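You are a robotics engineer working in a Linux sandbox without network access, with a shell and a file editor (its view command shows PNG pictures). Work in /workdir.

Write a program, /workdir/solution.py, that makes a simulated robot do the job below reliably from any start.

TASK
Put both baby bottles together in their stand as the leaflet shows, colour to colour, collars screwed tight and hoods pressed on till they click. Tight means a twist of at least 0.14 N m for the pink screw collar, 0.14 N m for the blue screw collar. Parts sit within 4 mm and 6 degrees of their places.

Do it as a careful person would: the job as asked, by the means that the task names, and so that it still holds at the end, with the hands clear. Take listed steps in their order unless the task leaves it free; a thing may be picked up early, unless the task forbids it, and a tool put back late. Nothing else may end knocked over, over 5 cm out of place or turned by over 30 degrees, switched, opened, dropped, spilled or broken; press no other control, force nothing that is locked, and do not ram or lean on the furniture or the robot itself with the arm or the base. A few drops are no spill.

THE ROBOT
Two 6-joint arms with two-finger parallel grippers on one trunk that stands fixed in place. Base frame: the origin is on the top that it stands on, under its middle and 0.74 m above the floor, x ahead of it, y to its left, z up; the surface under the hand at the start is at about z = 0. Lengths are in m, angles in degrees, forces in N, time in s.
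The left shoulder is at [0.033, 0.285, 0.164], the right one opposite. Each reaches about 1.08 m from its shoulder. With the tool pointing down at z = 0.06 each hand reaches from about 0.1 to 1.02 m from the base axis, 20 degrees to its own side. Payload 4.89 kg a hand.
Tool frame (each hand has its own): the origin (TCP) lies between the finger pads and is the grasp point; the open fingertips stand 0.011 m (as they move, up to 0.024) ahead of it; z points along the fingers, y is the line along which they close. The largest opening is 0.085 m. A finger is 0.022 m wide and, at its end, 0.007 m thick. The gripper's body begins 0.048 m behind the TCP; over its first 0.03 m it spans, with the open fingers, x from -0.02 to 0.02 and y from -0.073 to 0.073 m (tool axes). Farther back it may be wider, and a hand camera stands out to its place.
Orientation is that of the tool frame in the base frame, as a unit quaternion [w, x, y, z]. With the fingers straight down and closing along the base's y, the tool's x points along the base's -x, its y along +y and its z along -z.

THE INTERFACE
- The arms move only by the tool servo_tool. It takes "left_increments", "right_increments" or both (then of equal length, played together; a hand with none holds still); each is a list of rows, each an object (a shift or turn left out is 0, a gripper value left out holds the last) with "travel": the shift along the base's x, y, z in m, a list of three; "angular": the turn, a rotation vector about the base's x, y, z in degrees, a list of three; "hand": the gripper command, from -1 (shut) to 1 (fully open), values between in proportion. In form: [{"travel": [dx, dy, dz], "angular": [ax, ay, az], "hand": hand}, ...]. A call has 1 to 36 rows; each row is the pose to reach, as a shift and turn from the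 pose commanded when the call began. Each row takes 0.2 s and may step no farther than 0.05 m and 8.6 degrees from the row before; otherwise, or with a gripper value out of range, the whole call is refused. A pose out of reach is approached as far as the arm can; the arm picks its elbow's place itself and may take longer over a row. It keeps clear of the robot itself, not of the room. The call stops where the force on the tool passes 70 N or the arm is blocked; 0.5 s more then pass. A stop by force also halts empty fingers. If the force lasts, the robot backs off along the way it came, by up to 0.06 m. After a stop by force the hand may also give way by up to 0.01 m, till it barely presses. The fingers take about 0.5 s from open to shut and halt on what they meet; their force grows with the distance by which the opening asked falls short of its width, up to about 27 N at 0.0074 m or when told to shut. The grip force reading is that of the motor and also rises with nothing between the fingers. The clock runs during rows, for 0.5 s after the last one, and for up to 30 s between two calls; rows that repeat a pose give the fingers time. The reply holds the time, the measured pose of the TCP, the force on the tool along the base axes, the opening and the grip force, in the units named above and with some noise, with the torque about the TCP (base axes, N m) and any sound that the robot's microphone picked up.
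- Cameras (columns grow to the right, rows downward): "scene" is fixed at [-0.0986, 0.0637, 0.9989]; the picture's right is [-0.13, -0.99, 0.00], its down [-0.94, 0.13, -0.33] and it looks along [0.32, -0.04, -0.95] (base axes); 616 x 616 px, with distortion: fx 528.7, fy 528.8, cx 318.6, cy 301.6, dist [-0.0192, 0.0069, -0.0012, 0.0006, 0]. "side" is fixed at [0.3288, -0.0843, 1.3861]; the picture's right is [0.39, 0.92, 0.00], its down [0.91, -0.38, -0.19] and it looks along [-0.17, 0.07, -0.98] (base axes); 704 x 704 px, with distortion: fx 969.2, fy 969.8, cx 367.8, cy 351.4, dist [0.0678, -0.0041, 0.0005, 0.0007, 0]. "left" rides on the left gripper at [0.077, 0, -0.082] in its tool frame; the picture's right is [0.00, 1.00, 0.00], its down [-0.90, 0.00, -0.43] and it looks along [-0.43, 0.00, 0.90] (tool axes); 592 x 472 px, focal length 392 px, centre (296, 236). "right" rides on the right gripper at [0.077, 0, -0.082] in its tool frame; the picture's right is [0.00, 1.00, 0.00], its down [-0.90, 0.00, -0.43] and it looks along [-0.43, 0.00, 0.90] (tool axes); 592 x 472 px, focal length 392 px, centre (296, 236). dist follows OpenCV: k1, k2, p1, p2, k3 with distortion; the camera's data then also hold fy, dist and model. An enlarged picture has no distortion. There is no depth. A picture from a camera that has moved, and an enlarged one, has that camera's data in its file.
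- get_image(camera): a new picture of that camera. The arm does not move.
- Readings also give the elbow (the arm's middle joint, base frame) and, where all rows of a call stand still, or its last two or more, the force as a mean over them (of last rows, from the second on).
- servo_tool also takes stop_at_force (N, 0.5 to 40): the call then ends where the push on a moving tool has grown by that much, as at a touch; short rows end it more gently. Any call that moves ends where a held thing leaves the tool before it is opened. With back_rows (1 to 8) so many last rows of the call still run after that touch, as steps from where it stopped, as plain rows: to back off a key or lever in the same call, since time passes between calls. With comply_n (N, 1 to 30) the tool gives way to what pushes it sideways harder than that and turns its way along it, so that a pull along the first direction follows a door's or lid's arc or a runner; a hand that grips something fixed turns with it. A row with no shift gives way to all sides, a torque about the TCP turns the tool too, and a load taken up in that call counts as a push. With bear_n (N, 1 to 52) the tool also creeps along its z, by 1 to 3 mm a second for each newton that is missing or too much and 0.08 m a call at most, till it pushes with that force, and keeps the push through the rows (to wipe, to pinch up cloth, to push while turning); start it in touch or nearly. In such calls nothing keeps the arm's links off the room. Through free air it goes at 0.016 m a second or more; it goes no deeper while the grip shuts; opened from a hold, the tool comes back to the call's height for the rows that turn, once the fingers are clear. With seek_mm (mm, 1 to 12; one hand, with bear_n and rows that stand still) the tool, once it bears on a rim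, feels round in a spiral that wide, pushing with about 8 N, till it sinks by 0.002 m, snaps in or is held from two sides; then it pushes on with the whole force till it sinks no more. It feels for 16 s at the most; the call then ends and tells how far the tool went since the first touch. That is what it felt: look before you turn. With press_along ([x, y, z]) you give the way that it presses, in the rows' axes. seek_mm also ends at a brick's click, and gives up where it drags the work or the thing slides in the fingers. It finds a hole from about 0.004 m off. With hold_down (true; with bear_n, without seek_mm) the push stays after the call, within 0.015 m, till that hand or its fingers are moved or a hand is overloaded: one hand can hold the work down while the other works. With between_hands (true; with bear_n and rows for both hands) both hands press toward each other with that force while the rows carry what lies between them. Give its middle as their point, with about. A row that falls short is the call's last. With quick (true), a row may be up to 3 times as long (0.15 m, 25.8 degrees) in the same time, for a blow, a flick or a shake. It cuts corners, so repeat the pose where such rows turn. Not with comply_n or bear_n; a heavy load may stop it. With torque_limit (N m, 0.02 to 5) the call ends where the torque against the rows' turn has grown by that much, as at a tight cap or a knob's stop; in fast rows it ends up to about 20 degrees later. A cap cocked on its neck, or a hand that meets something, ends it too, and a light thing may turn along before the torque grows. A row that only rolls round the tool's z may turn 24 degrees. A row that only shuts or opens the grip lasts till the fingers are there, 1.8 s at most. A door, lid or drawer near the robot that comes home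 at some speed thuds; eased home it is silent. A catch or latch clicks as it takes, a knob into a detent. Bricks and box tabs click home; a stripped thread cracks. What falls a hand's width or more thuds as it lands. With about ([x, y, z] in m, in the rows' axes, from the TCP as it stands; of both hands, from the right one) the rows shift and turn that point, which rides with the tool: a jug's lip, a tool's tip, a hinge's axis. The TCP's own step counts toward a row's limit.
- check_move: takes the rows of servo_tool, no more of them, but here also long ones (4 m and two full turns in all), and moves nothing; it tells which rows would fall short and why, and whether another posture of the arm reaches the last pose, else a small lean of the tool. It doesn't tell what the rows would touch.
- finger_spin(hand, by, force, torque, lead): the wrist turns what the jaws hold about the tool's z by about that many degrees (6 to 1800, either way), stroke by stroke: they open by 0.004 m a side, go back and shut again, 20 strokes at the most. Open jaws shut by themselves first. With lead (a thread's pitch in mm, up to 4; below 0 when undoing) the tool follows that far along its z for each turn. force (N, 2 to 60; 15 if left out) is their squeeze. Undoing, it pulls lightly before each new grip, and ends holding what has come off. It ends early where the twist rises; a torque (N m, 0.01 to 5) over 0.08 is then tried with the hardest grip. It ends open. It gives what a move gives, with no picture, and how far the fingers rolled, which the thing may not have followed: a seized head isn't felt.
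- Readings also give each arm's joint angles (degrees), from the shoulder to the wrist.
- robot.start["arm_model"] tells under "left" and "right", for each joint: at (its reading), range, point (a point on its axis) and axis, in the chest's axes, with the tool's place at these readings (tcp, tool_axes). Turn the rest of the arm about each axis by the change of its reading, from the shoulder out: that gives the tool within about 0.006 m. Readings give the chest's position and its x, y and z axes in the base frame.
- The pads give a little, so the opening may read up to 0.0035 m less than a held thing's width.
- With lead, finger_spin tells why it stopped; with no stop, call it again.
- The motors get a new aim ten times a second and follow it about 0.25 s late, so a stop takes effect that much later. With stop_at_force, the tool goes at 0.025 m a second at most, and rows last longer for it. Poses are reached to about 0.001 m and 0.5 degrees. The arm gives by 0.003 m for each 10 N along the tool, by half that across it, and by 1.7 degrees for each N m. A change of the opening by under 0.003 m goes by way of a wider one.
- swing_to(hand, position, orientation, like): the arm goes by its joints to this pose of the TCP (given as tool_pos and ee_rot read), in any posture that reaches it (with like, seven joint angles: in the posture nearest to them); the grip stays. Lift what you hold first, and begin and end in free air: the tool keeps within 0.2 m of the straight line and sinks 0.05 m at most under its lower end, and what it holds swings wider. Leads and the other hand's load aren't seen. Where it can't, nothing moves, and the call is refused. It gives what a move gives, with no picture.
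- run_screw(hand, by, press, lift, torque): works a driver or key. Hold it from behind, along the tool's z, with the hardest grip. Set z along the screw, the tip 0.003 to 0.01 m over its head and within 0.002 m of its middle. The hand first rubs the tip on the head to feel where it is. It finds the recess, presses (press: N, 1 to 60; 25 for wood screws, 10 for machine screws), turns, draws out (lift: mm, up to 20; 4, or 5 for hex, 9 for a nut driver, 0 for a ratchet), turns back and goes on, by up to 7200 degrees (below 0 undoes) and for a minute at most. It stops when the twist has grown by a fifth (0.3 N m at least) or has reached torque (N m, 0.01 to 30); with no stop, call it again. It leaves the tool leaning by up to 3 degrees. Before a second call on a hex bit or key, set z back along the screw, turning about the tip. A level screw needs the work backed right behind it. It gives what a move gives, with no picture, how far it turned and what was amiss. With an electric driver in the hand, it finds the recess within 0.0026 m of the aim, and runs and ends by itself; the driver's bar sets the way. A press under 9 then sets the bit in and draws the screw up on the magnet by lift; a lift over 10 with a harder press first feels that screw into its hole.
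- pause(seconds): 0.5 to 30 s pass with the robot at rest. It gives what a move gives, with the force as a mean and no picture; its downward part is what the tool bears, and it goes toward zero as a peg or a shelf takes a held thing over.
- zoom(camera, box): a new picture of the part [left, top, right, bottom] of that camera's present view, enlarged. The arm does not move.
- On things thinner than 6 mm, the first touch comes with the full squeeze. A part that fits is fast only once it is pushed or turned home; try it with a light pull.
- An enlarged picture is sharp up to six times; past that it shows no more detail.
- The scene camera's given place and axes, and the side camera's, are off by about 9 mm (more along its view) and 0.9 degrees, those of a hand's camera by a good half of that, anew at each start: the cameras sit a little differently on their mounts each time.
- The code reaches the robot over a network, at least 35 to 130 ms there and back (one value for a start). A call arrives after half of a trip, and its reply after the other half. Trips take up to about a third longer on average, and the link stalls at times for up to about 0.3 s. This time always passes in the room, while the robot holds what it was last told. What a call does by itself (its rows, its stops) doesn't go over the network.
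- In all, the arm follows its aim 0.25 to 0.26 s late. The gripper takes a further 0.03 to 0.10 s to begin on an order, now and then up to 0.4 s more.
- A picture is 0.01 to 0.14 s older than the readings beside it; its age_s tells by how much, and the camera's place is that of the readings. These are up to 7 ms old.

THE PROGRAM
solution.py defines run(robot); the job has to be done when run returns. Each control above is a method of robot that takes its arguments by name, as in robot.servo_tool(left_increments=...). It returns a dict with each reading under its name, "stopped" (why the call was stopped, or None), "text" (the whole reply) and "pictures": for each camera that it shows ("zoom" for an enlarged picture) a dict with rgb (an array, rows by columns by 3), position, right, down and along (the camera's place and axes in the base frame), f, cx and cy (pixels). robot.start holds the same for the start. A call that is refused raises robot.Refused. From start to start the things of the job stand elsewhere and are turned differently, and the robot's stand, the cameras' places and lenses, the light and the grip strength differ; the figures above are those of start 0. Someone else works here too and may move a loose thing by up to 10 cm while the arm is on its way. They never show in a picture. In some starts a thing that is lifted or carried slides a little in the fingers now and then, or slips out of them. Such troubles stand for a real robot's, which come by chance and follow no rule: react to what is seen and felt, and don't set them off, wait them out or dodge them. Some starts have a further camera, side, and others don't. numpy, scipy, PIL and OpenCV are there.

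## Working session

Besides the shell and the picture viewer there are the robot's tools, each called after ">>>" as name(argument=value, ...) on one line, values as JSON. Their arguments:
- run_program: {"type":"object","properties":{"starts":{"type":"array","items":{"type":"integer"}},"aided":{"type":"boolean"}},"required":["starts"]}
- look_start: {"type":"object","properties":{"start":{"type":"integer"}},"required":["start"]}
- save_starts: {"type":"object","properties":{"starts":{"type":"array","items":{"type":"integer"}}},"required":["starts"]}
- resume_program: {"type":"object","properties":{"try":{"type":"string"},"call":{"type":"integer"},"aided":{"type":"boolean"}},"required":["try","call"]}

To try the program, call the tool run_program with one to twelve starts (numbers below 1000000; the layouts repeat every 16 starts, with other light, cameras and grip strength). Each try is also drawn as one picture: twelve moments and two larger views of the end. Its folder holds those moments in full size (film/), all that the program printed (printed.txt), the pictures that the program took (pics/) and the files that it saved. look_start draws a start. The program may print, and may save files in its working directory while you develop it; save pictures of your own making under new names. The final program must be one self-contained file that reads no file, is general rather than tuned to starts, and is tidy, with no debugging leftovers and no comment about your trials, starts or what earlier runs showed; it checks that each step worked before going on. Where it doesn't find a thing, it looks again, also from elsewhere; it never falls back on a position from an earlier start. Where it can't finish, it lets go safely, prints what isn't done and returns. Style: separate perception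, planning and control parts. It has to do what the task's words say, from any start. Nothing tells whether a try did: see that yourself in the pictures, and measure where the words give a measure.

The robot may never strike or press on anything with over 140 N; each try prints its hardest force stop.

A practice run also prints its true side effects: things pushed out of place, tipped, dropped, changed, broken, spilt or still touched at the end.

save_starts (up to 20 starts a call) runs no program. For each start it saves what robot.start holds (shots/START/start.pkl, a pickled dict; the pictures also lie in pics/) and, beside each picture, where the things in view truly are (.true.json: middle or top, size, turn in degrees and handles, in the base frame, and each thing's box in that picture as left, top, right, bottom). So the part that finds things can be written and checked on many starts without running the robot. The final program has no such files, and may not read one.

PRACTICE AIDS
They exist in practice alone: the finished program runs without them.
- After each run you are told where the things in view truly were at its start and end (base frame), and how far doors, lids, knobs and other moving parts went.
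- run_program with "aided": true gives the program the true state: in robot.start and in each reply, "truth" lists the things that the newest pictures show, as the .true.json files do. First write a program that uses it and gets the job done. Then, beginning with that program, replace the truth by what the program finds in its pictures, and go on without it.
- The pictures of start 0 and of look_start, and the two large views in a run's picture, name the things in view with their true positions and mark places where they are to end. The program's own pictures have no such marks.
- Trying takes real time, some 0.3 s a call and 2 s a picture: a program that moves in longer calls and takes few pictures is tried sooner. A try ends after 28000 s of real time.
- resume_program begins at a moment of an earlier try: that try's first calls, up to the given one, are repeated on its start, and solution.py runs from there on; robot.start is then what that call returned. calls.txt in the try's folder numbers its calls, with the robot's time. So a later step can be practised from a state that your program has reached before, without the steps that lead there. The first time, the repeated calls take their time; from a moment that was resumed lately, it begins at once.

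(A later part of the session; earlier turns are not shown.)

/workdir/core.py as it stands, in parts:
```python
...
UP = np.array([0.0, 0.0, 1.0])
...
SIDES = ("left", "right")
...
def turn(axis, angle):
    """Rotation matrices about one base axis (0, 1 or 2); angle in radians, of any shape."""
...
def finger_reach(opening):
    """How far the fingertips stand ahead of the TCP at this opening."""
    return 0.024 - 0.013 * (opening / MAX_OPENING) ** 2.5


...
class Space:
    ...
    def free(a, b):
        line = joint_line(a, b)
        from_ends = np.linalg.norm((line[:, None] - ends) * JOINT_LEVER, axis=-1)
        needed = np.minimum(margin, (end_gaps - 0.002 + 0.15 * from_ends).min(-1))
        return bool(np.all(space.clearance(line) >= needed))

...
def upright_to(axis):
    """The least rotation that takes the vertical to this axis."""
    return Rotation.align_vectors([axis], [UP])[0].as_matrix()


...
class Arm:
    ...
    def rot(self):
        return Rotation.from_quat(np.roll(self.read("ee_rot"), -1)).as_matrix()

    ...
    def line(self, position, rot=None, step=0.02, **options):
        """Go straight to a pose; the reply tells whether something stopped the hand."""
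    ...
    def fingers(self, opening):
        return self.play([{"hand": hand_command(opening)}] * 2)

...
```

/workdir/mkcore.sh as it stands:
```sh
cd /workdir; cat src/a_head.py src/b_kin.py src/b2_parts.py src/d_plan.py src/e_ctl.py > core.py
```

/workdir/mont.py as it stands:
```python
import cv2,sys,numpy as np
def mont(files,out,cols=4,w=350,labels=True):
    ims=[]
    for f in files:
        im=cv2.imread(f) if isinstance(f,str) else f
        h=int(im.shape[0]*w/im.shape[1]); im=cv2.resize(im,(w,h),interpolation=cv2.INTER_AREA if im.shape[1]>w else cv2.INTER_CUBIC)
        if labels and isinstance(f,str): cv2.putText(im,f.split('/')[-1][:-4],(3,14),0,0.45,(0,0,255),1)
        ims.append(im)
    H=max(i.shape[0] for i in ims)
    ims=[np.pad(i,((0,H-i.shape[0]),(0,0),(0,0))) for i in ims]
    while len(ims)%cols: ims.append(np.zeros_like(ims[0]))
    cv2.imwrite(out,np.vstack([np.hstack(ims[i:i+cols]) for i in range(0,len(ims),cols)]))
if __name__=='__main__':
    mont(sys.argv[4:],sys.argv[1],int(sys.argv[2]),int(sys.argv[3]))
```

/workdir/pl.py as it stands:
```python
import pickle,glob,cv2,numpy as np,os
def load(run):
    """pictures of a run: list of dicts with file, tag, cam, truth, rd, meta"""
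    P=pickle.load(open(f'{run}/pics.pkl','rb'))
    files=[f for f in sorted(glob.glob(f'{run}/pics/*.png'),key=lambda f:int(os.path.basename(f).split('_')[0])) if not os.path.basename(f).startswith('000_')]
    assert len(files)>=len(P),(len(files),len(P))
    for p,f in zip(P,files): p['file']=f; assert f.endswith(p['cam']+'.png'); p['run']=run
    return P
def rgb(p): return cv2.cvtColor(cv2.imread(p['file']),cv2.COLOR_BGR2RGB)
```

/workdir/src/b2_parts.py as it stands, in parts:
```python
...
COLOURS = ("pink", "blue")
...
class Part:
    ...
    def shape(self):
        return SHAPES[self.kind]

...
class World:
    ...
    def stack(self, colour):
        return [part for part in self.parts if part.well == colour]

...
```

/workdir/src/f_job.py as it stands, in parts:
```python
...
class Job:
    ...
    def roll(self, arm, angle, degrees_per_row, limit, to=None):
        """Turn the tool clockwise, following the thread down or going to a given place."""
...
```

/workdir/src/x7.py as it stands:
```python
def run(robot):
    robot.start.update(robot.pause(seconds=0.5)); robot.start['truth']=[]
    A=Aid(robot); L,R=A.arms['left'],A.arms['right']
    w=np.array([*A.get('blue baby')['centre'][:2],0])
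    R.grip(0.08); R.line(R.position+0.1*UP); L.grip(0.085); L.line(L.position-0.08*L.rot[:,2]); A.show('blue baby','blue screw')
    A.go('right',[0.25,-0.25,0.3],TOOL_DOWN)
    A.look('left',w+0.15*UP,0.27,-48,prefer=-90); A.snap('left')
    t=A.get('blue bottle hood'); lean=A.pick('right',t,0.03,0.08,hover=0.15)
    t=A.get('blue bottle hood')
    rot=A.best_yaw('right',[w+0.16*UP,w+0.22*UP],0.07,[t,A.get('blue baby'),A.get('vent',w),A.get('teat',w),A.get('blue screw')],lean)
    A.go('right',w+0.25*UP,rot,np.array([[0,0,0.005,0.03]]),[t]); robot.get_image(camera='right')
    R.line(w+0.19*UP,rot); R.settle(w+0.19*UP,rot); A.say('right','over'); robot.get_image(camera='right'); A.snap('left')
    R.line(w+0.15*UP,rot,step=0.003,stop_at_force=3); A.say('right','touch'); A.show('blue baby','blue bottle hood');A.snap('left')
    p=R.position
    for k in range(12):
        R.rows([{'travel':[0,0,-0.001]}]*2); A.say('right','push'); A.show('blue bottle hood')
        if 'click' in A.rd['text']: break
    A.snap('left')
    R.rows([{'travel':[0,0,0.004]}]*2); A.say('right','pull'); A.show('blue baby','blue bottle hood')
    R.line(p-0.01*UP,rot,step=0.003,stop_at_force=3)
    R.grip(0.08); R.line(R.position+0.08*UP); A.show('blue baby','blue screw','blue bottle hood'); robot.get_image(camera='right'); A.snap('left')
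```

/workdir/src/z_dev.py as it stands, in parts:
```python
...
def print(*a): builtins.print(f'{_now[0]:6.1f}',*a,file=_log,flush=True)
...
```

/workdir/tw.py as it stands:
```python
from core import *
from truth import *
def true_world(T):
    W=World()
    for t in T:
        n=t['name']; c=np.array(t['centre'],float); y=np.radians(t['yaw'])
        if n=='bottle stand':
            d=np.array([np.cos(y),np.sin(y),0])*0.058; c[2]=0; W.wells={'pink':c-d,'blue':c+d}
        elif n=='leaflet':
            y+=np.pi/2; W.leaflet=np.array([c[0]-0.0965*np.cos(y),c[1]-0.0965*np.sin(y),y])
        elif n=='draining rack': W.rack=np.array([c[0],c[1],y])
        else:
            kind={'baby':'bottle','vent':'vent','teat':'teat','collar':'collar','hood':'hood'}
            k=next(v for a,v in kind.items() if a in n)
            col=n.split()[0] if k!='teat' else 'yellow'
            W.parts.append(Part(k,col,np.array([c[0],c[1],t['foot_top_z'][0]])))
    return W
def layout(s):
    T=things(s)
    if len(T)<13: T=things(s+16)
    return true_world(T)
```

View /workdir/view/m.png

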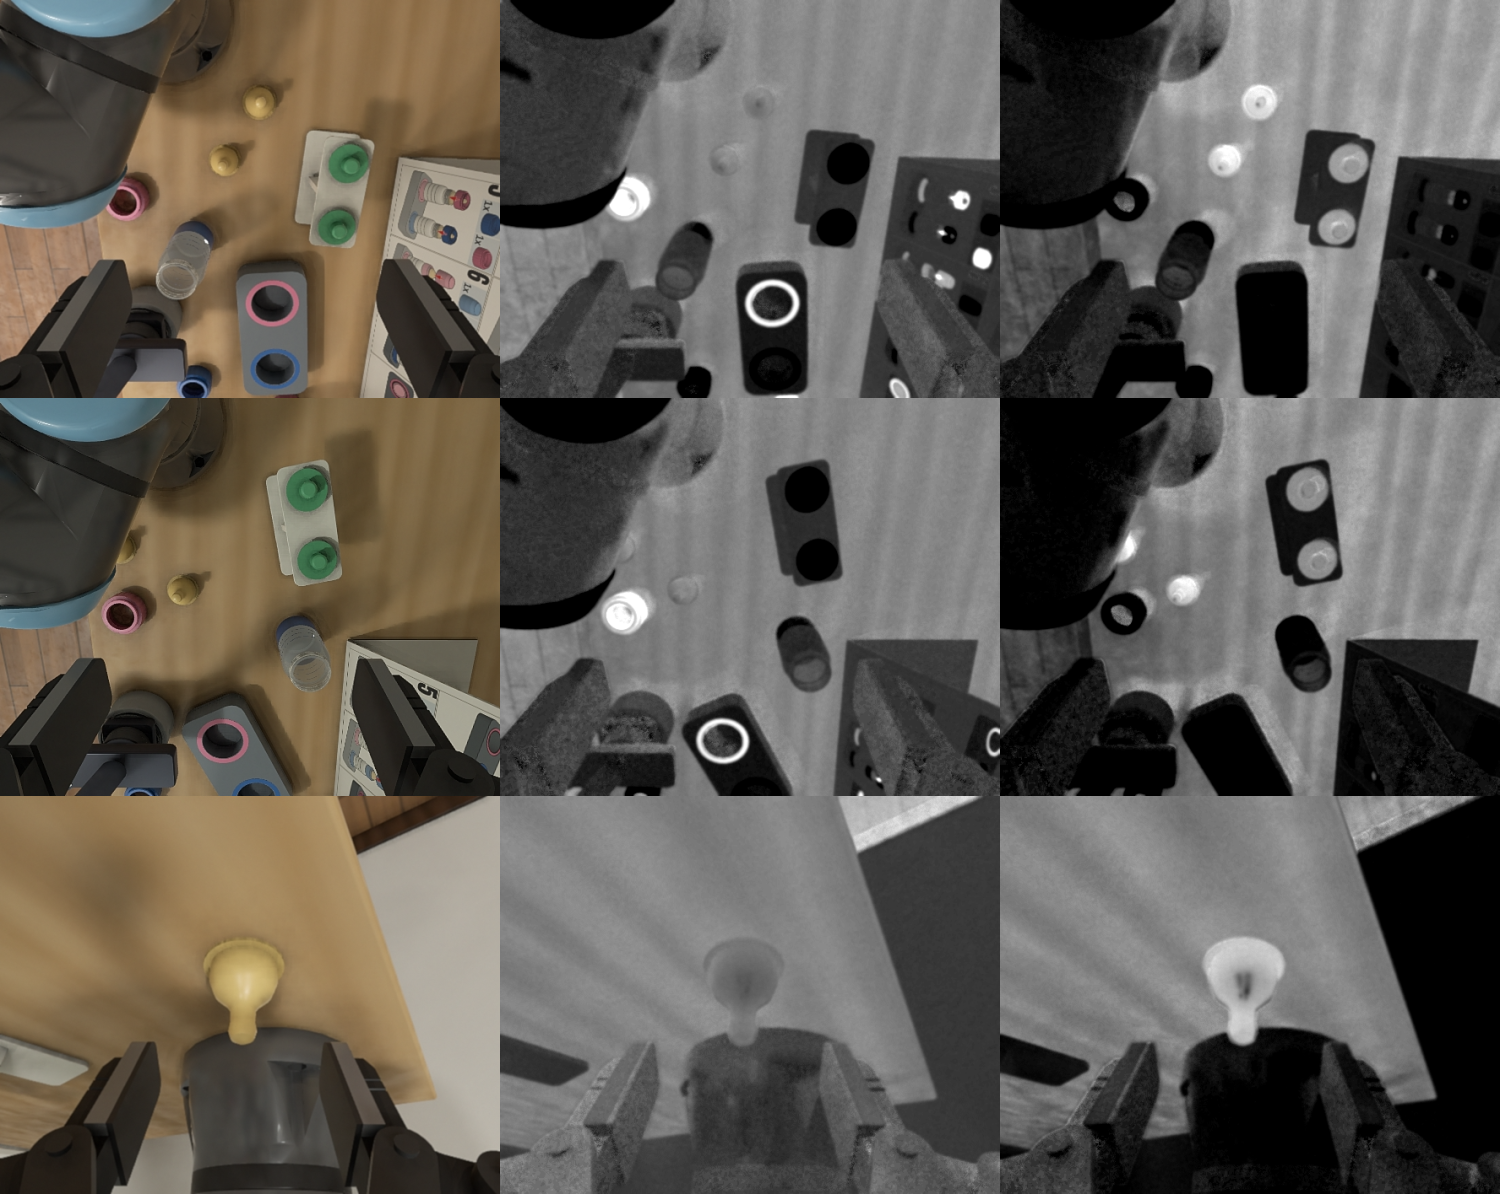

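```bash
cd /workdir && cat > src/c1_fit.py <<'E'
# ======================================================================================
# Perception: pictures and outlines
# ======================================================================================
@dataclass
class Mount:
    """Place of a hand's camera and its axes (right, down, along) in the tool frame."""
    place: np.ndarray
    axes: np.ndarray

    def shifted(self, change):
        return Mount(self.place + change[:3], Rotation.from_rotvec(change[3:]).as_matrix() @ self.axes)


def chroma(rgb):
    """Red over green and green over blue as logarithms, which light and shade hardly change."""
    logs = np.log(rgb.astype(np.float32) + 10)
    return logs[..., :2] - logs[..., 1:]


def ramp(value, low, high):
    return np.clip((value - low) / (high - low), 0, 1)


def finger_hulls(opening):
    """Corners of convex pieces that cover the fingers, in the tool frame."""
    half, tip = opening / 2, finger_reach(opening)

    def corners(x, ys, zs):
        return list(itertools.product((-x, x), ys, zs))

    joint = corners(0.014, (half + 0.004, half + 0.034), (tip - 0.04, tip - 0.06))
    pieces = [corners(0.0115, (half - 0.0005, half + 0.008), (tip + 0.0005, tip - 0.039)),
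              corners(0.008, (half + 0.01,), (tip - 0.006,)) + joint,
              corners(0.02, (0.012, 0.06 + 0.2 * opening), (-0.065,)) + joint]
    return [np.array(piece) * (1, sign, 1) for piece in pieces for sign in (-1, 1)]


class View:
    """A picture of a hand's camera, with the pose of that hand."""

    def __init__(self, picture, position, rot, opening, mount):
        self.rgb = cv2.GaussianBlur(np.asarray(picture["rgb"]), (0, 0), 0.6)
        self.f, self.centre = picture["f"], np.array([picture["cx"], picture["cy"]]) - 0.5
        self.position, self.rot, self.opening = position, rot, opening
        self.cast = np.zeros(2)
        self.place_camera(mount)

    def place_camera(self, mount):
        self.origin, self.axes = self.position + self.rot @ mount.place, self.rot @ mount.axes
        self.free = np.zeros(self.rgb.shape[:2], np.uint8)
        self.free[3:-3, 3:-3] = 1
        for hull in finger_hulls(self.opening):
            pixels = self.project(self.position + hull @ self.rot.T).round().astype(np.int32)
            cv2.fillConvexPoly(self.free, cv2.convexHull(pixels), 0)
        self.free = cv2.erode(self.free, np.ones((5, 5), np.uint8))

    def depth(self, points):
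        return (points - self.origin) @ self.axes[:, 2]

    def project(self, points):
        local = (points - self.origin) @ self.axes
        return self.centre + self.f * local[..., :2] / np.maximum(local[..., 2:], 0.005)

    def rays(self, pixels):
        return np.concatenate([(pixels - self.centre) / self.f, np.ones_like(pixels[..., :1])], -1) @ self.axes.T

    def on_level(self, pixels, height):
        rays = self.rays(pixels)
        return self.origin + rays * (height - self.origin[2]) / np.minimum(rays[..., 2:], -0.05)

    def shows(self, points):
        """Which points lie in the picture and are not hidden by the fingers."""
        limit = np.array(self.free.shape[::-1]) - 1
        column, row = np.moveaxis(np.clip(self.project(points), 0, limit).round().astype(int), -1, 0)
        return (self.free[row, column] > 0) & (self.depth(points) > 0.02)

    def sample(self, pixels):
        return cv2.remap(self.rgb, pixels.astype(np.float32), None, cv2.INTER_LINEAR,
                         borderMode=cv2.BORDER_REPLICATE).astype(np.float32)

    def tint(self, rgb, colour):
        """How much each pixel looks like this colour, from 0 to 1; "pale" is all that is not wood."""
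        red, yellow = np.moveaxis(chroma(rgb) - self.cast, -1, 0)
        if colour == "pink":
            return ramp(red - yellow, 0.06, 0.2) * ramp(yellow, 0.2, 0.1)
        if colour == "blue":
            return ramp(-red - yellow, 0.1, 0.24) * ramp(yellow, 0.0, -0.06)
        if colour == "green":
            return ramp(yellow - red, 0.25, 0.5) * ramp(red, -0.05, -0.2)
        if colour == "yellow":
            return ramp(yellow - red, 0.13, 0.27) * ramp(red, -0.1, 0.02)
        return ramp(yellow, 0.23, 0.13)


@dataclass
class Outline:
    """Points where a thing's edge should show, each with the outward normal of its plane of sight."""
    points: np.ndarray
    normals: np.ndarray
    colours: np.ndarray

    def only(self, keep):
        return Outline(self.points[keep], self.normals[keep], self.colours[keep])


def sight_normals(points, tangents, outward, origin):
    normals = np.cross(tangents, points - origin)
    normals /= np.linalg.norm(normals, axis=-1, keepdims=True) + 1e-12
    return normals * np.sign(np.sum(normals * outward, -1, keepdims=True))


class Lathe:
    """A body of revolution from corners (radius, height); above clear_from it is transparent."""

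    def __init__(self, corners, clear_from=np.inf):
        corners = np.array(corners, float)
        self.corners = np.vstack([(0, corners[0, 1]), corners, (0, corners[-1, 1])])
        self.clear_from = clear_from
        sides = np.diff(self.corners, axis=0)
        self.lengths = np.linalg.norm(sides, axis=1)
        self.tangents = sides / self.lengths[:, None]
        self.normals = self.tangents[:, ::-1] * (1, -1)

    def radius_at(self, height):
        return np.interp(height, self.corners[:, 1] + 1e-9 * np.arange(len(self.corners)), self.corners[:, 0])

    def covers(self, points, origin):
        """Which of these points, given in the body's own frame, it hides from the origin."""
        rays = origin - points
        rays /= np.linalg.norm(rays, axis=-1, keepdims=True)
        path = points[:, None] + np.geomspace(0.001, 0.2, 48)[:, None] * rays[:, None]
        return np.any(np.hypot(path[..., 0], path[..., 1]) < self.radius_at(path[..., 2]) - 0.0003, 1)

    def outline(self, origin, colour, spacing=0.0018):
        """The outline in the body's own frame, as seen from the origin."""
        distance, bearing = np.hypot(*origin[:2]) + 1e-9, np.arctan2(origin[1], origin[0])
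        across, up = self.normals.T
        offset = across * self.corners[1:, 0] + up * (self.corners[1:, 1] - origin[2])
        rows = []
        for i, (radius, height) in enumerate(self.corners[1:-1]):
            angles = np.linspace(-np.pi, np.pi, int(2 * np.pi * radius / spacing), endpoint=False)
            below, above = (across[j] * distance * np.cos(angles) > offset[j] for j in (i, i + 1))
            if height == self.clear_from:
                rows += [(radius, height, angle, 0, 0, 0, 1) for angle in angles[below]]
            elif self.normals[i] @ self.tangents[i + 1] < 0:
                rows += [(radius, height, angle, 0, 0, *(self.normals[i] + self.normals[i + 1]))
                         for angle in angles[below != above]]
        for i in np.nonzero(np.abs(offset) < np.abs(across) * distance)[0]:
            angle, count = np.arccos(offset[i] / (across[i] * distance)), int(self.lengths[i] / spacing) + 1
            for t, sign in itertools.product((np.arange(count) + 0.5) / count * self.lengths[i], (-1, 1)):
                rows.append((*(self.corners[i] + t * self.tangents[i]), sign * angle, *self.tangents[i], *self.normals[i]))
        rows = np.array(rows)
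        spokes = turn(2, bearing + rows[:, 2])[:, :, 0]
        points, tangents, outward = (rows[:, [i]] * spokes + rows[:, [i + 1]] * UP for i in (0, 3, 5))
        tangents = np.where(tangents.any(1, keepdims=True), tangents, np.cross(UP, spokes))
        outline = Outline(points, sight_normals(points, tangents, outward, origin),
                          np.where(points[:, 2] > self.clear_from, "pale", colour))
        return outline.only(~self.covers(points, origin))


@dataclass
class Sighting:
    """A pose fitted to a picture: the share of the outline in sight, and of that the share borne out."""
    foot: np.ndarray
    frame: np.ndarray
    seen: float = 0.0
    score: float = 0.0
    edges: np.ndarray = None

    @property
    def axis(self):
        return self.frame[:, 2]


def edge_evidence(view, outline, reach):
    """Search lines across the outline: how edge-like each step along them is, and where exactly."""
    pixels = view.project(outline.points)
    across = outline.normals @ view.axes[:, :2]
    gain = 1 / np.linalg.norm(across, axis=1)
    across *= gain[:, None]
    rgb = view.sample(pixels[:, None] + np.arange(-reach - 2.5, reach + 3)[:, None] * across[:, None])
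    tint = np.zeros(rgb.shape[:2])
    for colour in set(outline.colours):
        tint[outline.colours == colour] = view.tint(rgb[outline.colours == colour], colour)
    inside, beyond = (tint[:, :-5] + tint[:, 1:-4]) / 2, (tint[:, 4:-1] + tint[:, 5:]) / 2
    jump = rgb[:, 4:-1] - rgb[:, 1:-4]
    contrast = np.linalg.norm(jump, axis=-1)
    slopes = [np.maximum(np.sum(jump * (rgb[:, i + 1:i - 4 or None] - rgb[:, i:i - 5]), -1), 0) for i in (1, 2, 3)]
    peak = np.clip((slopes[2] - slopes[0]) / (2 * np.maximum(2 * slopes[1] - slopes[0] - slopes[2], 1e-3)), -1, 1)
    sharp = np.where(np.abs(peak) < 0.75, 1.0, 0.7) * contrast / (contrast + 6)
    evidence = sharp * inside * (0.4 + 0.6 * np.clip((inside - beyond) / 0.6, 0, 1))
    offsets = np.arange(-reach, reach + 1) + peak
    return pixels, across, gain * view.f / view.depth(outline.points), evidence, offsets


def best_shift(across, evidence, reach):
    """Offsets along the search lines that the best shift of the whole outline in the picture gives."""
    steps = np.arange(-reach, reach + 1, 1 + reach // 16)
    shifts = np.stack(np.meshgrid(steps, steps), -1).reshape(-1, 2)
    shifts = shifts[np.linalg.norm(shifts, axis=1) <= reach]
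    tolerant = ndimage.gaussian_filter1d(evidence, 1 + reach / 20, axis=1)
    offsets = shifts @ across.T
    totals = tolerant[np.arange(len(across)), np.round(offsets).astype(int) + reach].sum(1)
    return offsets[np.argmax(totals * (1 - 0.15 * np.sum(shifts ** 2, 1) / reach ** 2))]


def fit_outline(view, outline_of, foot, frame, freedom, search, hidden=None):
    """Move a body until its outline lies on the picture's edges.

    outline_of(origin) gives the outline in the body's frame. Each row of freedom is a motion (shift, then
    turn about the foot) of the size that is to be expected; search is how far off the guess may be.
    """
    amounts = np.zeros(len(freedom))
    sighting = Sighting(foot, frame)
    for stage, window in enumerate((5.0, 3.0, 1.5, 1.0)):
        whole = outline_of((view.origin - sighting.foot) @ sighting.frame)
        outline = Outline(sighting.foot + whole.points @ sighting.frame.T, whole.normals @ sighting.frame.T, whole.colours)
        outline = outline.only(view.shows(outline.points))
        if hidden and len(outline.points):
            outline = outline.only(~hidden(outline.points))
        if len(outline.points) < 12:
            return Sighting(foot, frame)
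        wide = 0 if stage else int(np.clip(search * view.f / view.depth(foot), 3, 60))
        reach = max(wide, int(2 * window) + 1)
        pixels, across, gain, evidence, offsets = edge_evidence(view, outline, reach)
        expected = best_shift(across, evidence, reach) if wide else np.zeros(len(pixels))
        lever = np.cross(outline.points - sighting.foot, outline.normals)
        slopes = gain[:, None] * np.hstack([outline.normals, lever]) @ freedom.T
        lines = np.arange(len(pixels))
        for _ in range(4):
            weights = evidence / (1 + ((offsets - expected[:, None]) / window) ** 2) ** 2
            chosen = np.argmax(weights, 1)
            weight, found = weights[lines, chosen], offsets[lines, chosen]
            weighted = slopes.T * weight ** 2 / window ** 2
            step = np.linalg.solve(weighted @ slopes + np.eye(len(amounts)), weighted @ found - amounts)
            expected = slopes @ step
        amounts += step
        motion = amounts @ freedom
        good = (evidence[lines, chosen] > 0.5) & (np.abs(found - expected) < 1.5)
        score = np.mean(evidence[lines, chosen] * ramp(np.abs(found - expected), 2.5, 1.0))
        sighting = Sighting(foot + motion[:3], Rotation.from_rotvec(motion[3:]).as_matrix() @ frame,
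                            len(pixels) / len(whole.points), score, (pixels + found[:, None] * across)[good])
    return sighting


E
cat > pv.py <<'E'
from tw import *
from pl import *
from mont import mont
np.set_printoptions(precision=3,suppress=True,linewidth=200)
def tool(p):
    s=p['cam']; return np.array(p['rd'][s+'_tool_pos']),Rotation.from_quat(np.roll(p['rd'][s+'_ee_rot'],-1)).as_matrix()
def nominal(p):
    m=p['meta'][p['cam']]; t,R=tool(p)
    return Mount(R.T@(np.array(m['position'])-t),Rotation.from_matrix(R.T@np.array([m['right'],m['down'],m['along']]).T).as_matrix())
def mkview(p,mount,given=False):
    m=dict(p['meta'][p['cam']],rgb=rgb(p)); t,R=tool(p)
    if given:
        a=np.arctan2(0.4305,0.9026); CR=np.array([[0,1,0],[-np.cos(a),0,-np.sin(a)],[-np.sin(a),0,np.cos(a)]]).T
        R=Rotation.from_matrix(np.array([m['right'],m['down'],m['along']]).T@CR.T).as_matrix(); t=np.array(m['position'])-R@[0.0769,0,-0.0816]
    return View(m,t,R,p['rd'][p['cam']+'_gripper_width'],mount)
def draw(v,outline_of,s,im=None,zoom=1,col=(0,0,255)):
    if im is None: im=cv2.resize(cv2.cvtColor(v.rgb,cv2.COLOR_RGB2BGR),None,fx=zoom,fy=zoom,interpolation=cv2.INTER_CUBIC)
    o=outline_of((v.origin-s.foot)@s.frame); P=s.foot+o.points@s.frame.T
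    for u,ok in zip((v.project(P)+0.5)*zoom-0.5,v.shows(P)): cv2.circle(im,tuple(np.int32(np.round(np.clip(u,-99,9999)*8))),6,col if ok else (255,255,0),-1,cv2.LINE_AA,3)
    return im
E
sed -i 's#src/b2_parts.py#src/b2_parts.py src/c1_fit.py#' mkcore.sh; sh mkcore.sh
cat > cal.py <<'E'
from pv import *
import time
def hit(p_v,mount,pix,z):
    o=p_v.position+p_v.rot@mount.place; r=np.c_[(pix-p_v.centre)/p_v.f,np.ones(len(pix))]@(p_v.rot@mount.axes).T
    t=(z-o[2])/r[:,2]; return o+r*t[:,None],t
RING=Lathe([(0.040,0.0359),(0.040,0.036)])
FLAT=np.eye(6)[:2]*0.02
for run in ['runs/017_start3','runs/015_start1']+sorted(glob.glob('runs/018*')):
    P=load(run)
    for side in SIDES:
      out=''
      for given in (False,True):
        Q=[p for p in P if p['cam']==side and p['tag']=='survey']; m0=nominal(Q[0]); W=true_world(Q[-1]['truth']); E=[]
        for p in Q:
            v=mkview(p,m0,given)
            for k,c in enumerate(COLOURS):
                t0=time.time(); s=fit_outline(v,lambda o:RING.outline(o,c),W.wells[c],np.eye(3),np.eye(6)[:3]*0.02,0.015)
                if s.score>0.6 and s.seen>0.5: E.append((v,k,s.edges))
        def res(x,pri=True):
            m=m0.shifted(x[:6]); r=[]
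            for v,k,e in E:
                h,t=hit(v,m,e,0.036); r.append((np.linalg.norm(h[:,:2]-x[6+2*k:8+2*k],axis=1)-x[10])*v.f/t)
            return np.concatenate(r+[x[:3]/0.005*2,x[3:6]/0.01*2]) if pri else r
        x0=np.r_[np.zeros(6),W.wells['pink'][:2],W.wells['blue'][:2],0.04]
        x=least_squares(res,x0,loss='soft_l1',f_scale=0.5,x_scale=0.001).x
        r=np.concatenate(res(x,False))
        out+=f" | n{len(E)} rms {r.std():.2f} t{(x[:3]*1000).round(1)} r{np.degrees(x[3:6]).round(2)} R{x[10]*1000:.2f} d{np.linalg.norm(x[6:8]-x[8:10])*1000:.2f} e{(((x[6:8]+x[8:10])-(x0[6:8]+x0[8:10]))*500).round(1)}"
      print(run[-6:],side[0],out)
print(time.time()-t0)
E
python3 cal.py
```

```text
start3 l  | n6 rms 0.26 t[-7.   2.   8.1] r[ 0.08  0.17 -0.16] R37.96 d115.93 e[-0.1  0.2] | n6 rms 0.21 t[-7.   2.1  7.2] r[ 0.12  0.19 -0.29] R38.08 d116.28 e[-1.   0.9]
start3 r  | n7 rms 0.20 t[-2.1  6.5 -1.1] r[ 0.16 -0.42 -0.13] R37.87 d115.69 e[-0.  -0.1] | n7 rms 0.18 t[-2.1  8.3 -1.2] r[ 0.41 -0.43  0.49] R37.94 d115.93 e[ 0.1 -0.6]
start1 l  | n5 rms 0.24 t[-2.2  3.8 -4.6] r[0.06 0.24 0.37] R38.12 d116.34 e[0.2 0. ] | n5 rms 0.23 t[-1.9  3.8 -4.9] r[0.12 0.23 0.4 ] R38.13 d116.38 e[-0.5 -0.2]
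start1 r  | n7 rms 0.18 t[-7.6  3.  12.3] r[-0.27  0.23  1.29] R38.07 d116.30 e[0.1 0.3] | n7 rms 0.21 t[-7.5  2.3 13.1] r[-0.31  0.16  0.91] R38.01 d116.12 e[0.9 0.5]
start0 l  | n9 rms 0.17 t[-0.8  5.2  2.6] r[0.53 0.16 0.11] R38.00 d115.97 e[-0.   0.3] | n9 rms 0.20 t[-0.   4.7  2.4] r[0.49 0.   0.14] R38.05 d116.22 e[1.4 1.2]
start0 r  | n10 rms 0.29 t[-0.9  0.7  4.5] r[0.41 0.48 0.3 ] R38.08 d116.35 e[-0.1  0.5] | n10 rms 0.29 t[-0.8  0.8  5.1] r[0.45 0.49 0.16] R38.04 d116.25 e[-0.3 -0. ]
start5 l  | n9 rms 0.27 t[-2.3 -0.9  3.6] r[ 0.26 -0.7   0.06] R37.99 d115.98 e[ 0.3 -0.2] | n9 rms 0.16 t[-1.9 -0.6  3.6] r[ 0.28 -0.81  0.12] R38.01 d116.05 e[0.  0.3]
start5 r  | n10 rms 0.18 t[ 2.7 -2.4 -5.6] r[-0.37 -0.34 -0.1 ] R37.98 d116.02 e[ 0.5 -0.3] | n10 rms 0.14 t[ 2.8 -2.8 -5.6] r[-0.41 -0.36 -0.2 ] R37.97 d116.01 e[ 0.3 -0.9]
start6 l  | n8 rms 0.23 t[-0.7 -4.7 -3.4] r[-0.23  0.08  0.02] R37.98 d116.05 e[0.2 0.2] | n8 rms 0.17 t[-0.8 -4.4 -3.2] r[-0.19  0.04  0.04] R37.95 d115.86 e[0.4 0.7]
start6 r  | n10 rms 0.30 t[-3.1  0.5  3.9] r[-0.3   0.54  0.29] R38.01 d116.13 e[0.1 0.3] | n10 rms 0.22 t[-2.6  0.3  4.3] r[-0.29  0.41  0.14] R38.00 d116.12 e[-0.8 -0.1]
start7 l  | n8 rms 0.15 t[-1.3  6.1  0.5] r[ 0.08  0.47 -0.07] R38.00 d116.21 e[0.5 0.3] | n8 rms 0.13 t[-1.5  6.5  0.5] r[ 0.17  0.48 -0.13] R37.98 d116.03 e[0.7 1.1]
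start7 r  | n10 rms 0.30 t[-1.5 -4.1  2.7] r[-0.06 -0.21 -0.07] R37.76 d115.46 e[0.7 0. ] | n10 rms 0.19 t[-1.5 -3.4  1.3] r[ 0.1  -0.1  -0.12] R37.96 d116.01 e[ 0.6 -0.9]
0.049916744232177734
```

```bash
cd /workdir && cat >> pv.py <<'E'
RING=Lathe([(0.038,0.0359),(0.038,0.036)])
def hit(p_v,mount,pix,z):
    o=p_v.position+p_v.rot@mount.place; r=np.c_[(pix-p_v.centre)/p_v.f,np.ones(len(pix))]@(p_v.rot@mount.axes).T
    t=(z-o[2])/r[:,2]; return o+r*t[:,None],t
def calib(P,side,given=False):
    Q=[p for p in P if p['cam']==side and p['tag']=='survey']; m0=nominal(Q[0]); W=true_world(Q[-1]['truth']); E=[]
    for p in Q:
        v=mkview(p,m0,given)
        for k,c in enumerate(COLOURS):
            s=fit_outline(v,lambda o:RING.outline(o,c),W.wells[c],np.eye(3),np.eye(6)[:3]*0.02,0.015)
            if s.score>0.6 and s.seen>0.5: E.append((v,k,s.edges))
    def res(x):
        m=m0.shifted(x[:6]); r=[]
        for v,k,e in E:
            h,t=hit(v,m,e,0.036); c=x[6:8]+(2*k-1)*0.058*np.array([np.cos(x[8]),np.sin(x[8])]); r.append((np.linalg.norm(h[:,:2]-c,axis=1)-0.038)*v.f/t)
        return np.concatenate(r+[x[:3]/0.005*2,x[3:6]/0.01*2])
    a,b=W.wells['pink'],W.wells['blue']
    x=least_squares(res,np.r_[np.zeros(6),(a+b)[:2]/2,np.arctan2(*(b-a)[1::-1])],loss='soft_l1',f_scale=0.5,x_scale=0.001).x
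    return m0.shifted(x[:6])
E
cat > t1.py <<'E'
from pv import *
xs=np.arange(-0.02,0.02,0.0002); zs=np.arange(0.02,-0.02,-0.0002)
rows=[]
for given in (False,True):
  acc={1:[],-1:[]}
  for run in ['runs/017_start3','runs/015_start1']+sorted(glob.glob('runs/018*')):
    P=load(run)
    for side in SIDES:
        m=calib(P,side,given); Q=[p for p in P if p['cam']==side and p['tag']=='survey']; V=[mkview(p,m,given) for p in Q]
        v=V[0]; v.rgb=np.max([u.rgb for u in V],0)
        for sg in (1,-1):
            G=np.stack(np.broadcast_arrays(xs[None],sg*0.0425,zs[:,None]),-1)
            im=v.sample(v.project(v.position+G@v.rot.T)).mean(2); acc[sg].append(im)
  out=[]
  for sg in (1,-1):
    base=cv2.cvtColor(np.uint8(np.mean(acc[sg],0)),cv2.COLOR_GRAY2BGR); base=cv2.resize(base,None,fx=3,fy=3)
    for k,im in enumerate(acc[sg]):
        cs,_=cv2.findContours(np.uint8(cv2.resize(im,None,fx=3,fy=3)<95),cv2.RETR_LIST,cv2.CHAIN_APPROX_NONE); cv2.drawContours(base,cs,-1,[int(c) for c in np.random.default_rng(k).integers(60,255,3)],1)
    for x in (-0.011,0.011): cv2.line(base,(int((x+0.02)/0.0002*3),0),(int((x+0.02)/0.0002*3),600),(0,0,255),1)
    cv2.line(base,(0,int(0.009/0.0002*3)),(600,int(0.009/0.0002*3)),(0,0,255),1)
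    out.append(base)
  rows+=out
mont(rows,'view/m.png',2,600)
E
python3 t1.py
```

```text
(no output)
```

View /workdir/view/m.png

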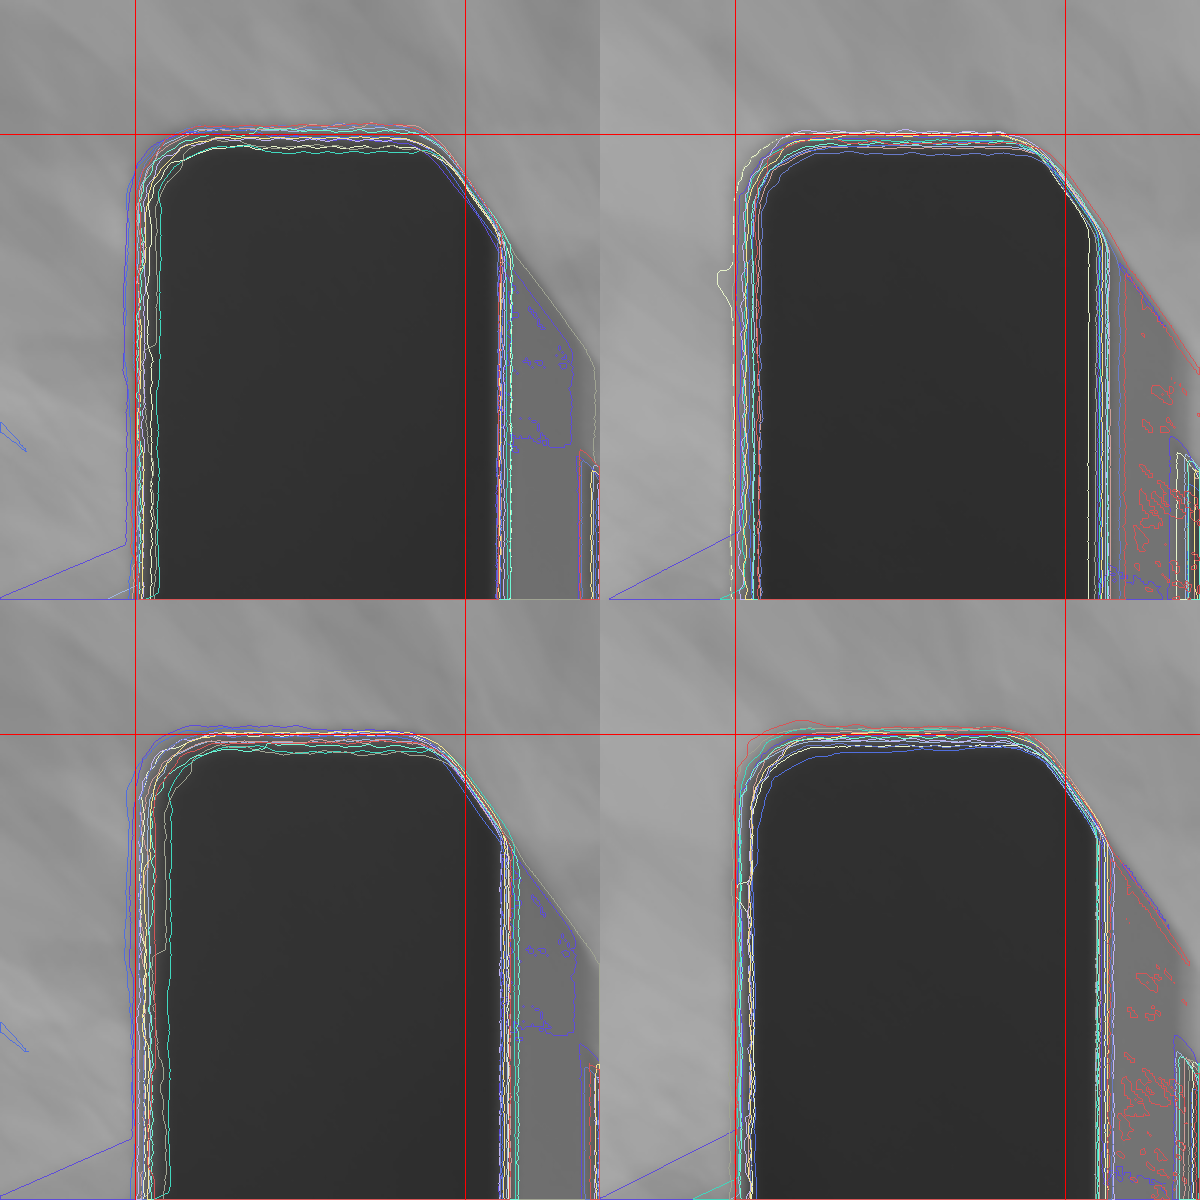

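```bash
cd /workdir && cat > t1.py <<'E'
from pv import *
P=load('runs/017_start3'); M={s:calib(P,s) for s in SIDES}
def rect(i,foot,h,z0=-0.01,w=0.04,k=0.0002):
    p=P[i]; v=mkview(p,M[p['cam']]); foot=np.array(foot); d=foot-v.origin; d[2]=0; d/=np.linalg.norm(d); e=np.cross(d,UP)
    xs=np.arange(-w,w,k); zs=np.arange(h,z0,-k); G=foot+xs[None,:,None]*e+zs[:,None,None]*UP
    im=cv2.cvtColor(np.uint8(np.clip(v.sample(v.project(G))*1.3,0,255)),cv2.COLOR_RGB2BGR)
    for z in np.arange(0,h,0.01): y=int((h-z)/k); cv2.line(im,(0,y),(25,y),(0,0,255),1); cv2.putText(im,f'{z*1000:.0f}',(26,y+4),0,0.4,(0,0,255))
    for x in np.arange(-0.03,0.031,0.01): c=int((x+w)/k); cv2.line(im,(c,0),(c,15),(0,0,255),1)
    print(i,(v.origin-foot).round(3)); return im
def tr(i,name): return [np.array(t['centre']) for t in P[i]['truth'] if t['name']==name]
print(tr(48,'pink baby bottle'),tr(51,'blue baby bottle'),tr(33,'bottle teat'),tr(48,'blue bottle hood'))
ims=[rect(48,[0.202,0.002,0.01],0.19),rect(51,[0.176,-0.111,0.01],0.19),rect(33,[0.006,0.288,0],0.19),rect(48,[0.22,-0.394,0],0.19)]
cv2.imwrite('view/m.png',np.hstack(ims))
E
python3 t1.py
```

```text
[array([0.202, 0.003, 0.071])] [array([ 0.176, -0.112,  0.071])] [array([0.006, 0.288, 0.024]), array([0.205, 0.001, 0.158])] [array([ 0.22 , -0.394,  0.026])]
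48 [0.083 0.104 0.153]
51 [ 0.057 -0.092  0.16 ]
33 [-0.072 -0.12   0.117]
48 [0.065 0.5   0.163]
```

View /workdir/view/m.png

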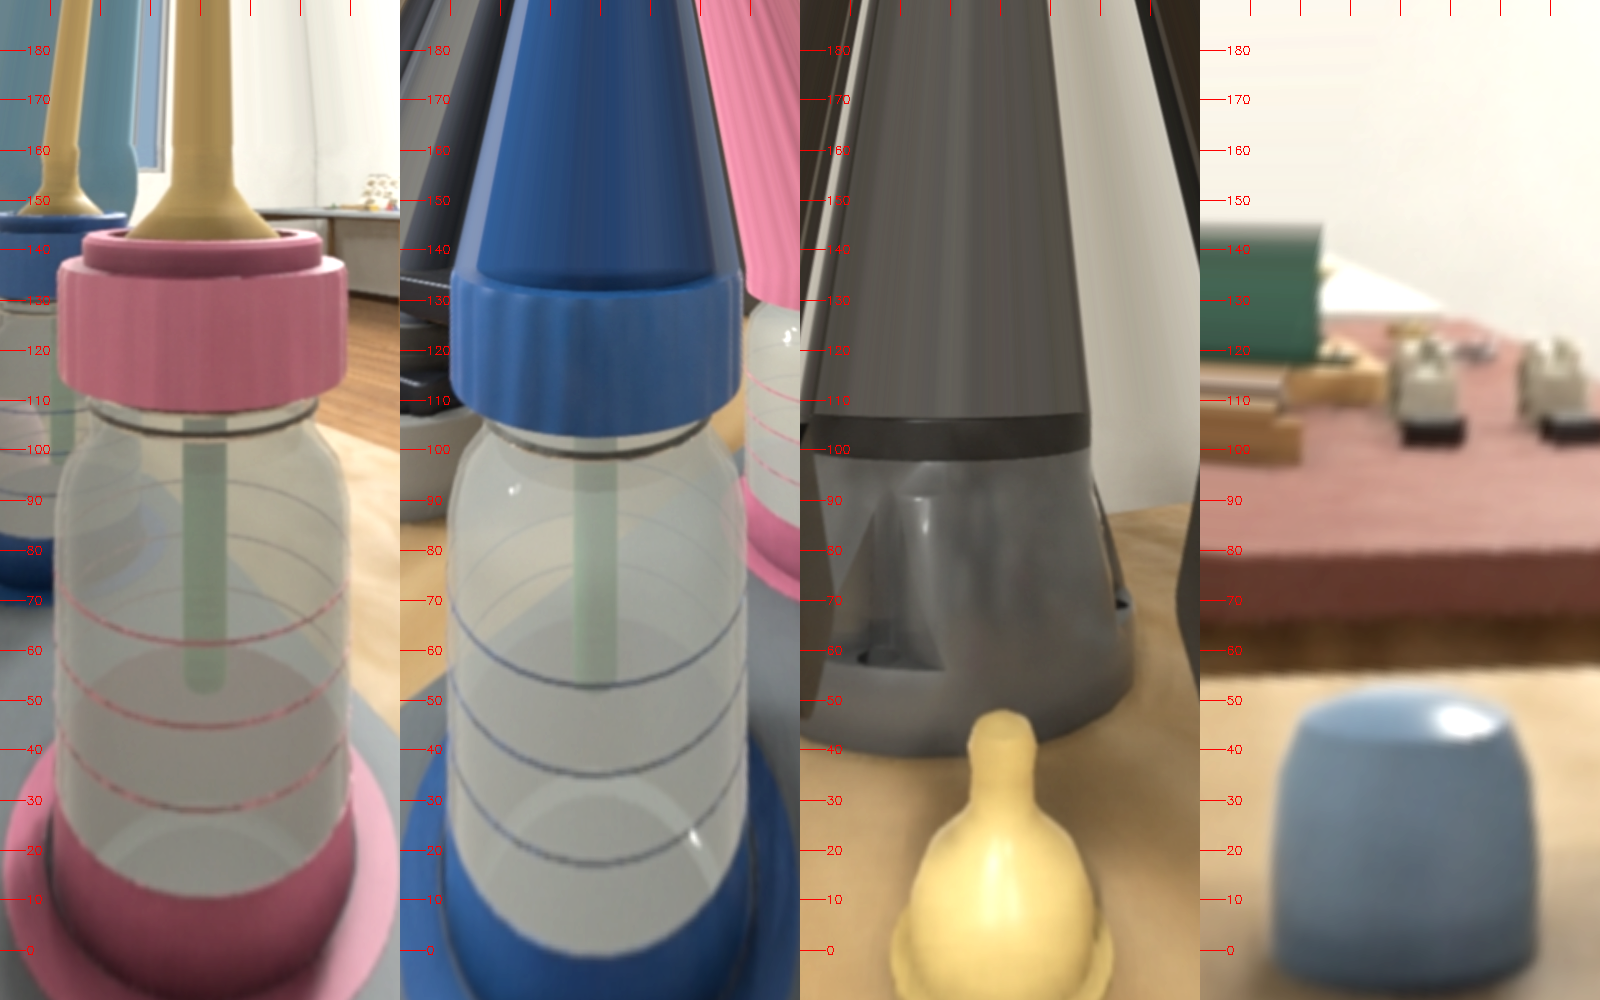

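```bash
cd /workdir && cat > prof.py <<'E'
from pv import *
import sys
PR={'bottle':[(27,0),(29,2),(29,42),(29,90),(27.5,98),(22.5,105),(22.5,122)],
'vent':[(4,0),(4,62),(17,62),(17,68),(22,68),(22,70),(8.4,70),(8.4,83),(7.4,84)],
'teat':[(22,0),(22,2.5),(18,3),(17.8,8),(16.2,15),(12.5,22),(7.5,27),(6,31),(6,36),(6.7,41),(5.5,45),(2.5,47)],
'collar':[(27.5,0),(28,1),(28,19),(27,20),(23.5,20),(23.5,25),(22.5,26)],
'hood':[(27.2,0),(27.2,12),(26.5,24),(25,35),(21,47),(13,50),(5,51)]}
def lathe(k): 
    c=np.array(PR[k])*1e-3; return Lathe(c,c[2,1] if k=='bottle' else np.inf)
def cases(runs):
  for run in runs:
    P=load(run); M={s:calib(P,s) for s in SIDES}
    for i,p in enumerate(P):
        tag=p['tag']
        if tag=='fail': continue
        v=mkview(p,M[p['cam']]); W=true_world(p['truth'])
        for q in W.parts:
            q.foot[2]=next(t['centre'][2] for t in p['truth'] if np.allclose(t['centre'][:2],q.foot[:2]) and q.kind[:4] in t['name'].replace('baby','bott') and (q.kind!='bottle' or 'baby' in t['name']))-q.shape.height/2
            held=tag[0]=='hand' and tag[1]==q.name and np.linalg.norm(q.foot-v.position-v.rot@tag[2])<0.012
            if held: yield run,i,v,q,v.position+v.rot@tag[2],upright_to(v.rot@tag[3]),'hand'
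            elif abs(q.foot[2]-q.shape.rests)<0.002 and v.shows(q.foot+0.02*UP) and v.depth(q.foot)<0.33 and np.linalg.norm(q.foot-v.position)>0.03:
                yield run,i,v,q,np.array([*q.foot[:2],q.shape.rests]),np.eye(3),'table'
def freedom(v,mode):
    if mode=='table': return np.eye(6)[:2]*0.005
    x,y,z=v.rot.T; o=np.zeros(3)
    return np.array([np.r_[x*0.003,o],np.r_[y*0.002,o],np.r_[z*0.003,o],np.r_[o,y*0.04],np.r_[o,x*0.02]])
if __name__=='__main__':
  C=list(cases(['runs/017_start3','runs/015_start1']+sorted(glob.glob('runs/018*'))))
  for k in PR:
    D=[c for c in C if c[3].kind==k]
    for it in range(5):
        L=lathe(k); n=len(L.corners); H=np.zeros((2*n,2*n)); g=np.zeros(2*n); rr=[]; sc=[]
        for run,i,v,q,foot,frame,mode in D:
            F=freedom(v,mode); s=fit_outline(v,lambda o:L.outline(o,q.colour),foot,frame,F,0.006); sc.append(s.score)
            if s.score<0.5 or s.seen<0.4: continue
            w=L.outline((v.origin-s.foot)@s.frame,q.colour); o=Outline(s.foot+w.points@s.frame.T,w.normals@s.frame.T,w.colours); keep=v.shows(o.points); o=o.only(keep); w=w.only(keep)
            pix,ac,gain,ev,off=edge_evidence(v,o,5); wt=ev/(1+(off/2.5)**2)**2; ch=wt.argmax(1); a=np.arange(len(ch)); wt=wt[a,ch]**2; f=off[a,ch]
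            rz=np.c_[np.hypot(*w.points[:,:2].T),w.points[:,2]]; nr=np.sum(w.normals[:,:2]*w.points[:,:2],1)/rz[:,0]
            t=np.clip(np.einsum('nij,ij->ni',rz[:,None]-L.corners[:-1],L.tangents)/L.lengths,0,1); d=np.linalg.norm(rz[:,None]-L.corners[:-1]-t[...,None]*np.diff(L.corners,axis=0),axis=2); j=d.argmin(1); t=t[a,j]
            A=np.zeros((len(a),n,2)); N=np.c_[nr,w.normals[:,2]]*gain[:,None]; A[a,j]+=N*(1-t)[:,None]; A[a,j+1]+=N*t[:,None]; A=A.reshape(len(a),-1)
            B=gain[:,None]*np.hstack([o.normals,np.cross(o.points-s.foot,o.normals)])@F.T
            S=np.linalg.inv((B.T*wt)@B+np.eye(len(F))*4); AB=(A.T*wt)@B
            H+=(A.T*wt)@A-AB@S@AB.T; g+=(A.T*wt)@f-AB@S@((B.T*wt)@f); rr.append(np.sqrt(np.sum(wt*f*f)/wt.sum()))
        lam=np.ones((n,2))/0.0002**2; lam[1,1]=1e12
        x=np.linalg.solve(H+np.diag(lam.ravel()),g).reshape(n,2)[1:-1]*1000
        c=np.array(PR[k])+x; c[:,1]=np.maximum.accumulate(c[:,1]); PR[k]=c
    print(k,len(D),len(rr),'rms',np.mean(rr).round(2),'score',np.percentile(sc,[5,25,50]),[tuple(float(a) for a in r) for r in c.round(1)])
E
timeout 560 python3 prof.py
```

```text
bottle 21 14 rms 0.28 score [0.421 0.485 0.638] [(27.0, 0.0), (29.1, 2.8), (29.0, 41.5), (28.9, 90.2), (27.5, 97.7), (23.1, 105.0), (22.5, 121.2)]
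vent 23 21 rms 0.34 score [0.504 0.603 0.619] [(4.2, 0.0), (4.5, 62.0), (17.0, 62.1), (17.0, 68.0), (21.7, 68.0), (21.8, 69.7), (8.4, 70.0), (8.3, 82.5), (7.3, 83.9)]
teat 21 13 rms 0.45 score [0.284 0.467 0.529] [(21.9, -0.0), (21.8, 2.3), (18.0, 3.0), (18.5, 8.2), (16.9, 15.2), (12.5, 21.9), (7.5, 27.1), (6.2, 30.8), (6.0, 36.1), (6.8, 41.1), (5.6, 45.0), (2.4, 47.1)]
collar 42 38 rms 0.39 score [0.428 0.557 0.625] [(27.7, 0.0), (28.0, 0.7), (27.7, 19.8), (27.0, 20.0), (23.3, 20.0), (23.8, 25.0), (22.5, 26.3)]
hood 24 11 rms 0.3 score [0.031 0.243 0.452] [(27.0, 0.0), (27.3, 12.1), (27.0, 24.0), (25.7, 34.6), (21.0, 46.9), (13.0, 50.0), (5.0, 51.0)]
```

```bash
cd /workdir && cat > t1.py <<'E'
from prof import *
C=list(cases(['runs/017_start3','runs/015_start1']))
ims=[]
for k in PR:
    D=[c for c in C if c[3].kind==k]; L=lathe(k)
    for run,i,v,q,foot,frame,mode in D[::max(1,len(D)//6)][:6]:
        f=lambda o:L.outline(o,q.colour)
        s=fit_outline(v,f,foot,frame,freedom(v,mode),0.006); im=draw(v,f,s,zoom=2)
        for e in (s.edges if s.edges is not None else []): cv2.circle(im,tuple(np.int32((e+0.5)*2)),1,(0,255,0),-1)
        c=v.project(s.foot+s.axis*q.shape.height/2)*2; r=1.6*max(q.shape.height*0.8,0.05)*v.f/v.depth(s.foot+s.axis*q.shape.height/2)
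        im=cv2.resize(cv2.getRectSubPix(im,(int(2*r),int(2*r)),tuple(c)),(300,300),interpolation=cv2.INTER_AREA); cv2.putText(im,f'{i} {s.score:.2f} {s.seen:.2f}',(3,16),0,0.6,(255,255,255),2); ims.append(im)
mont(ims,'view/m.png',6,300)
E
python3 t1.py
```

```text
(no output)
```

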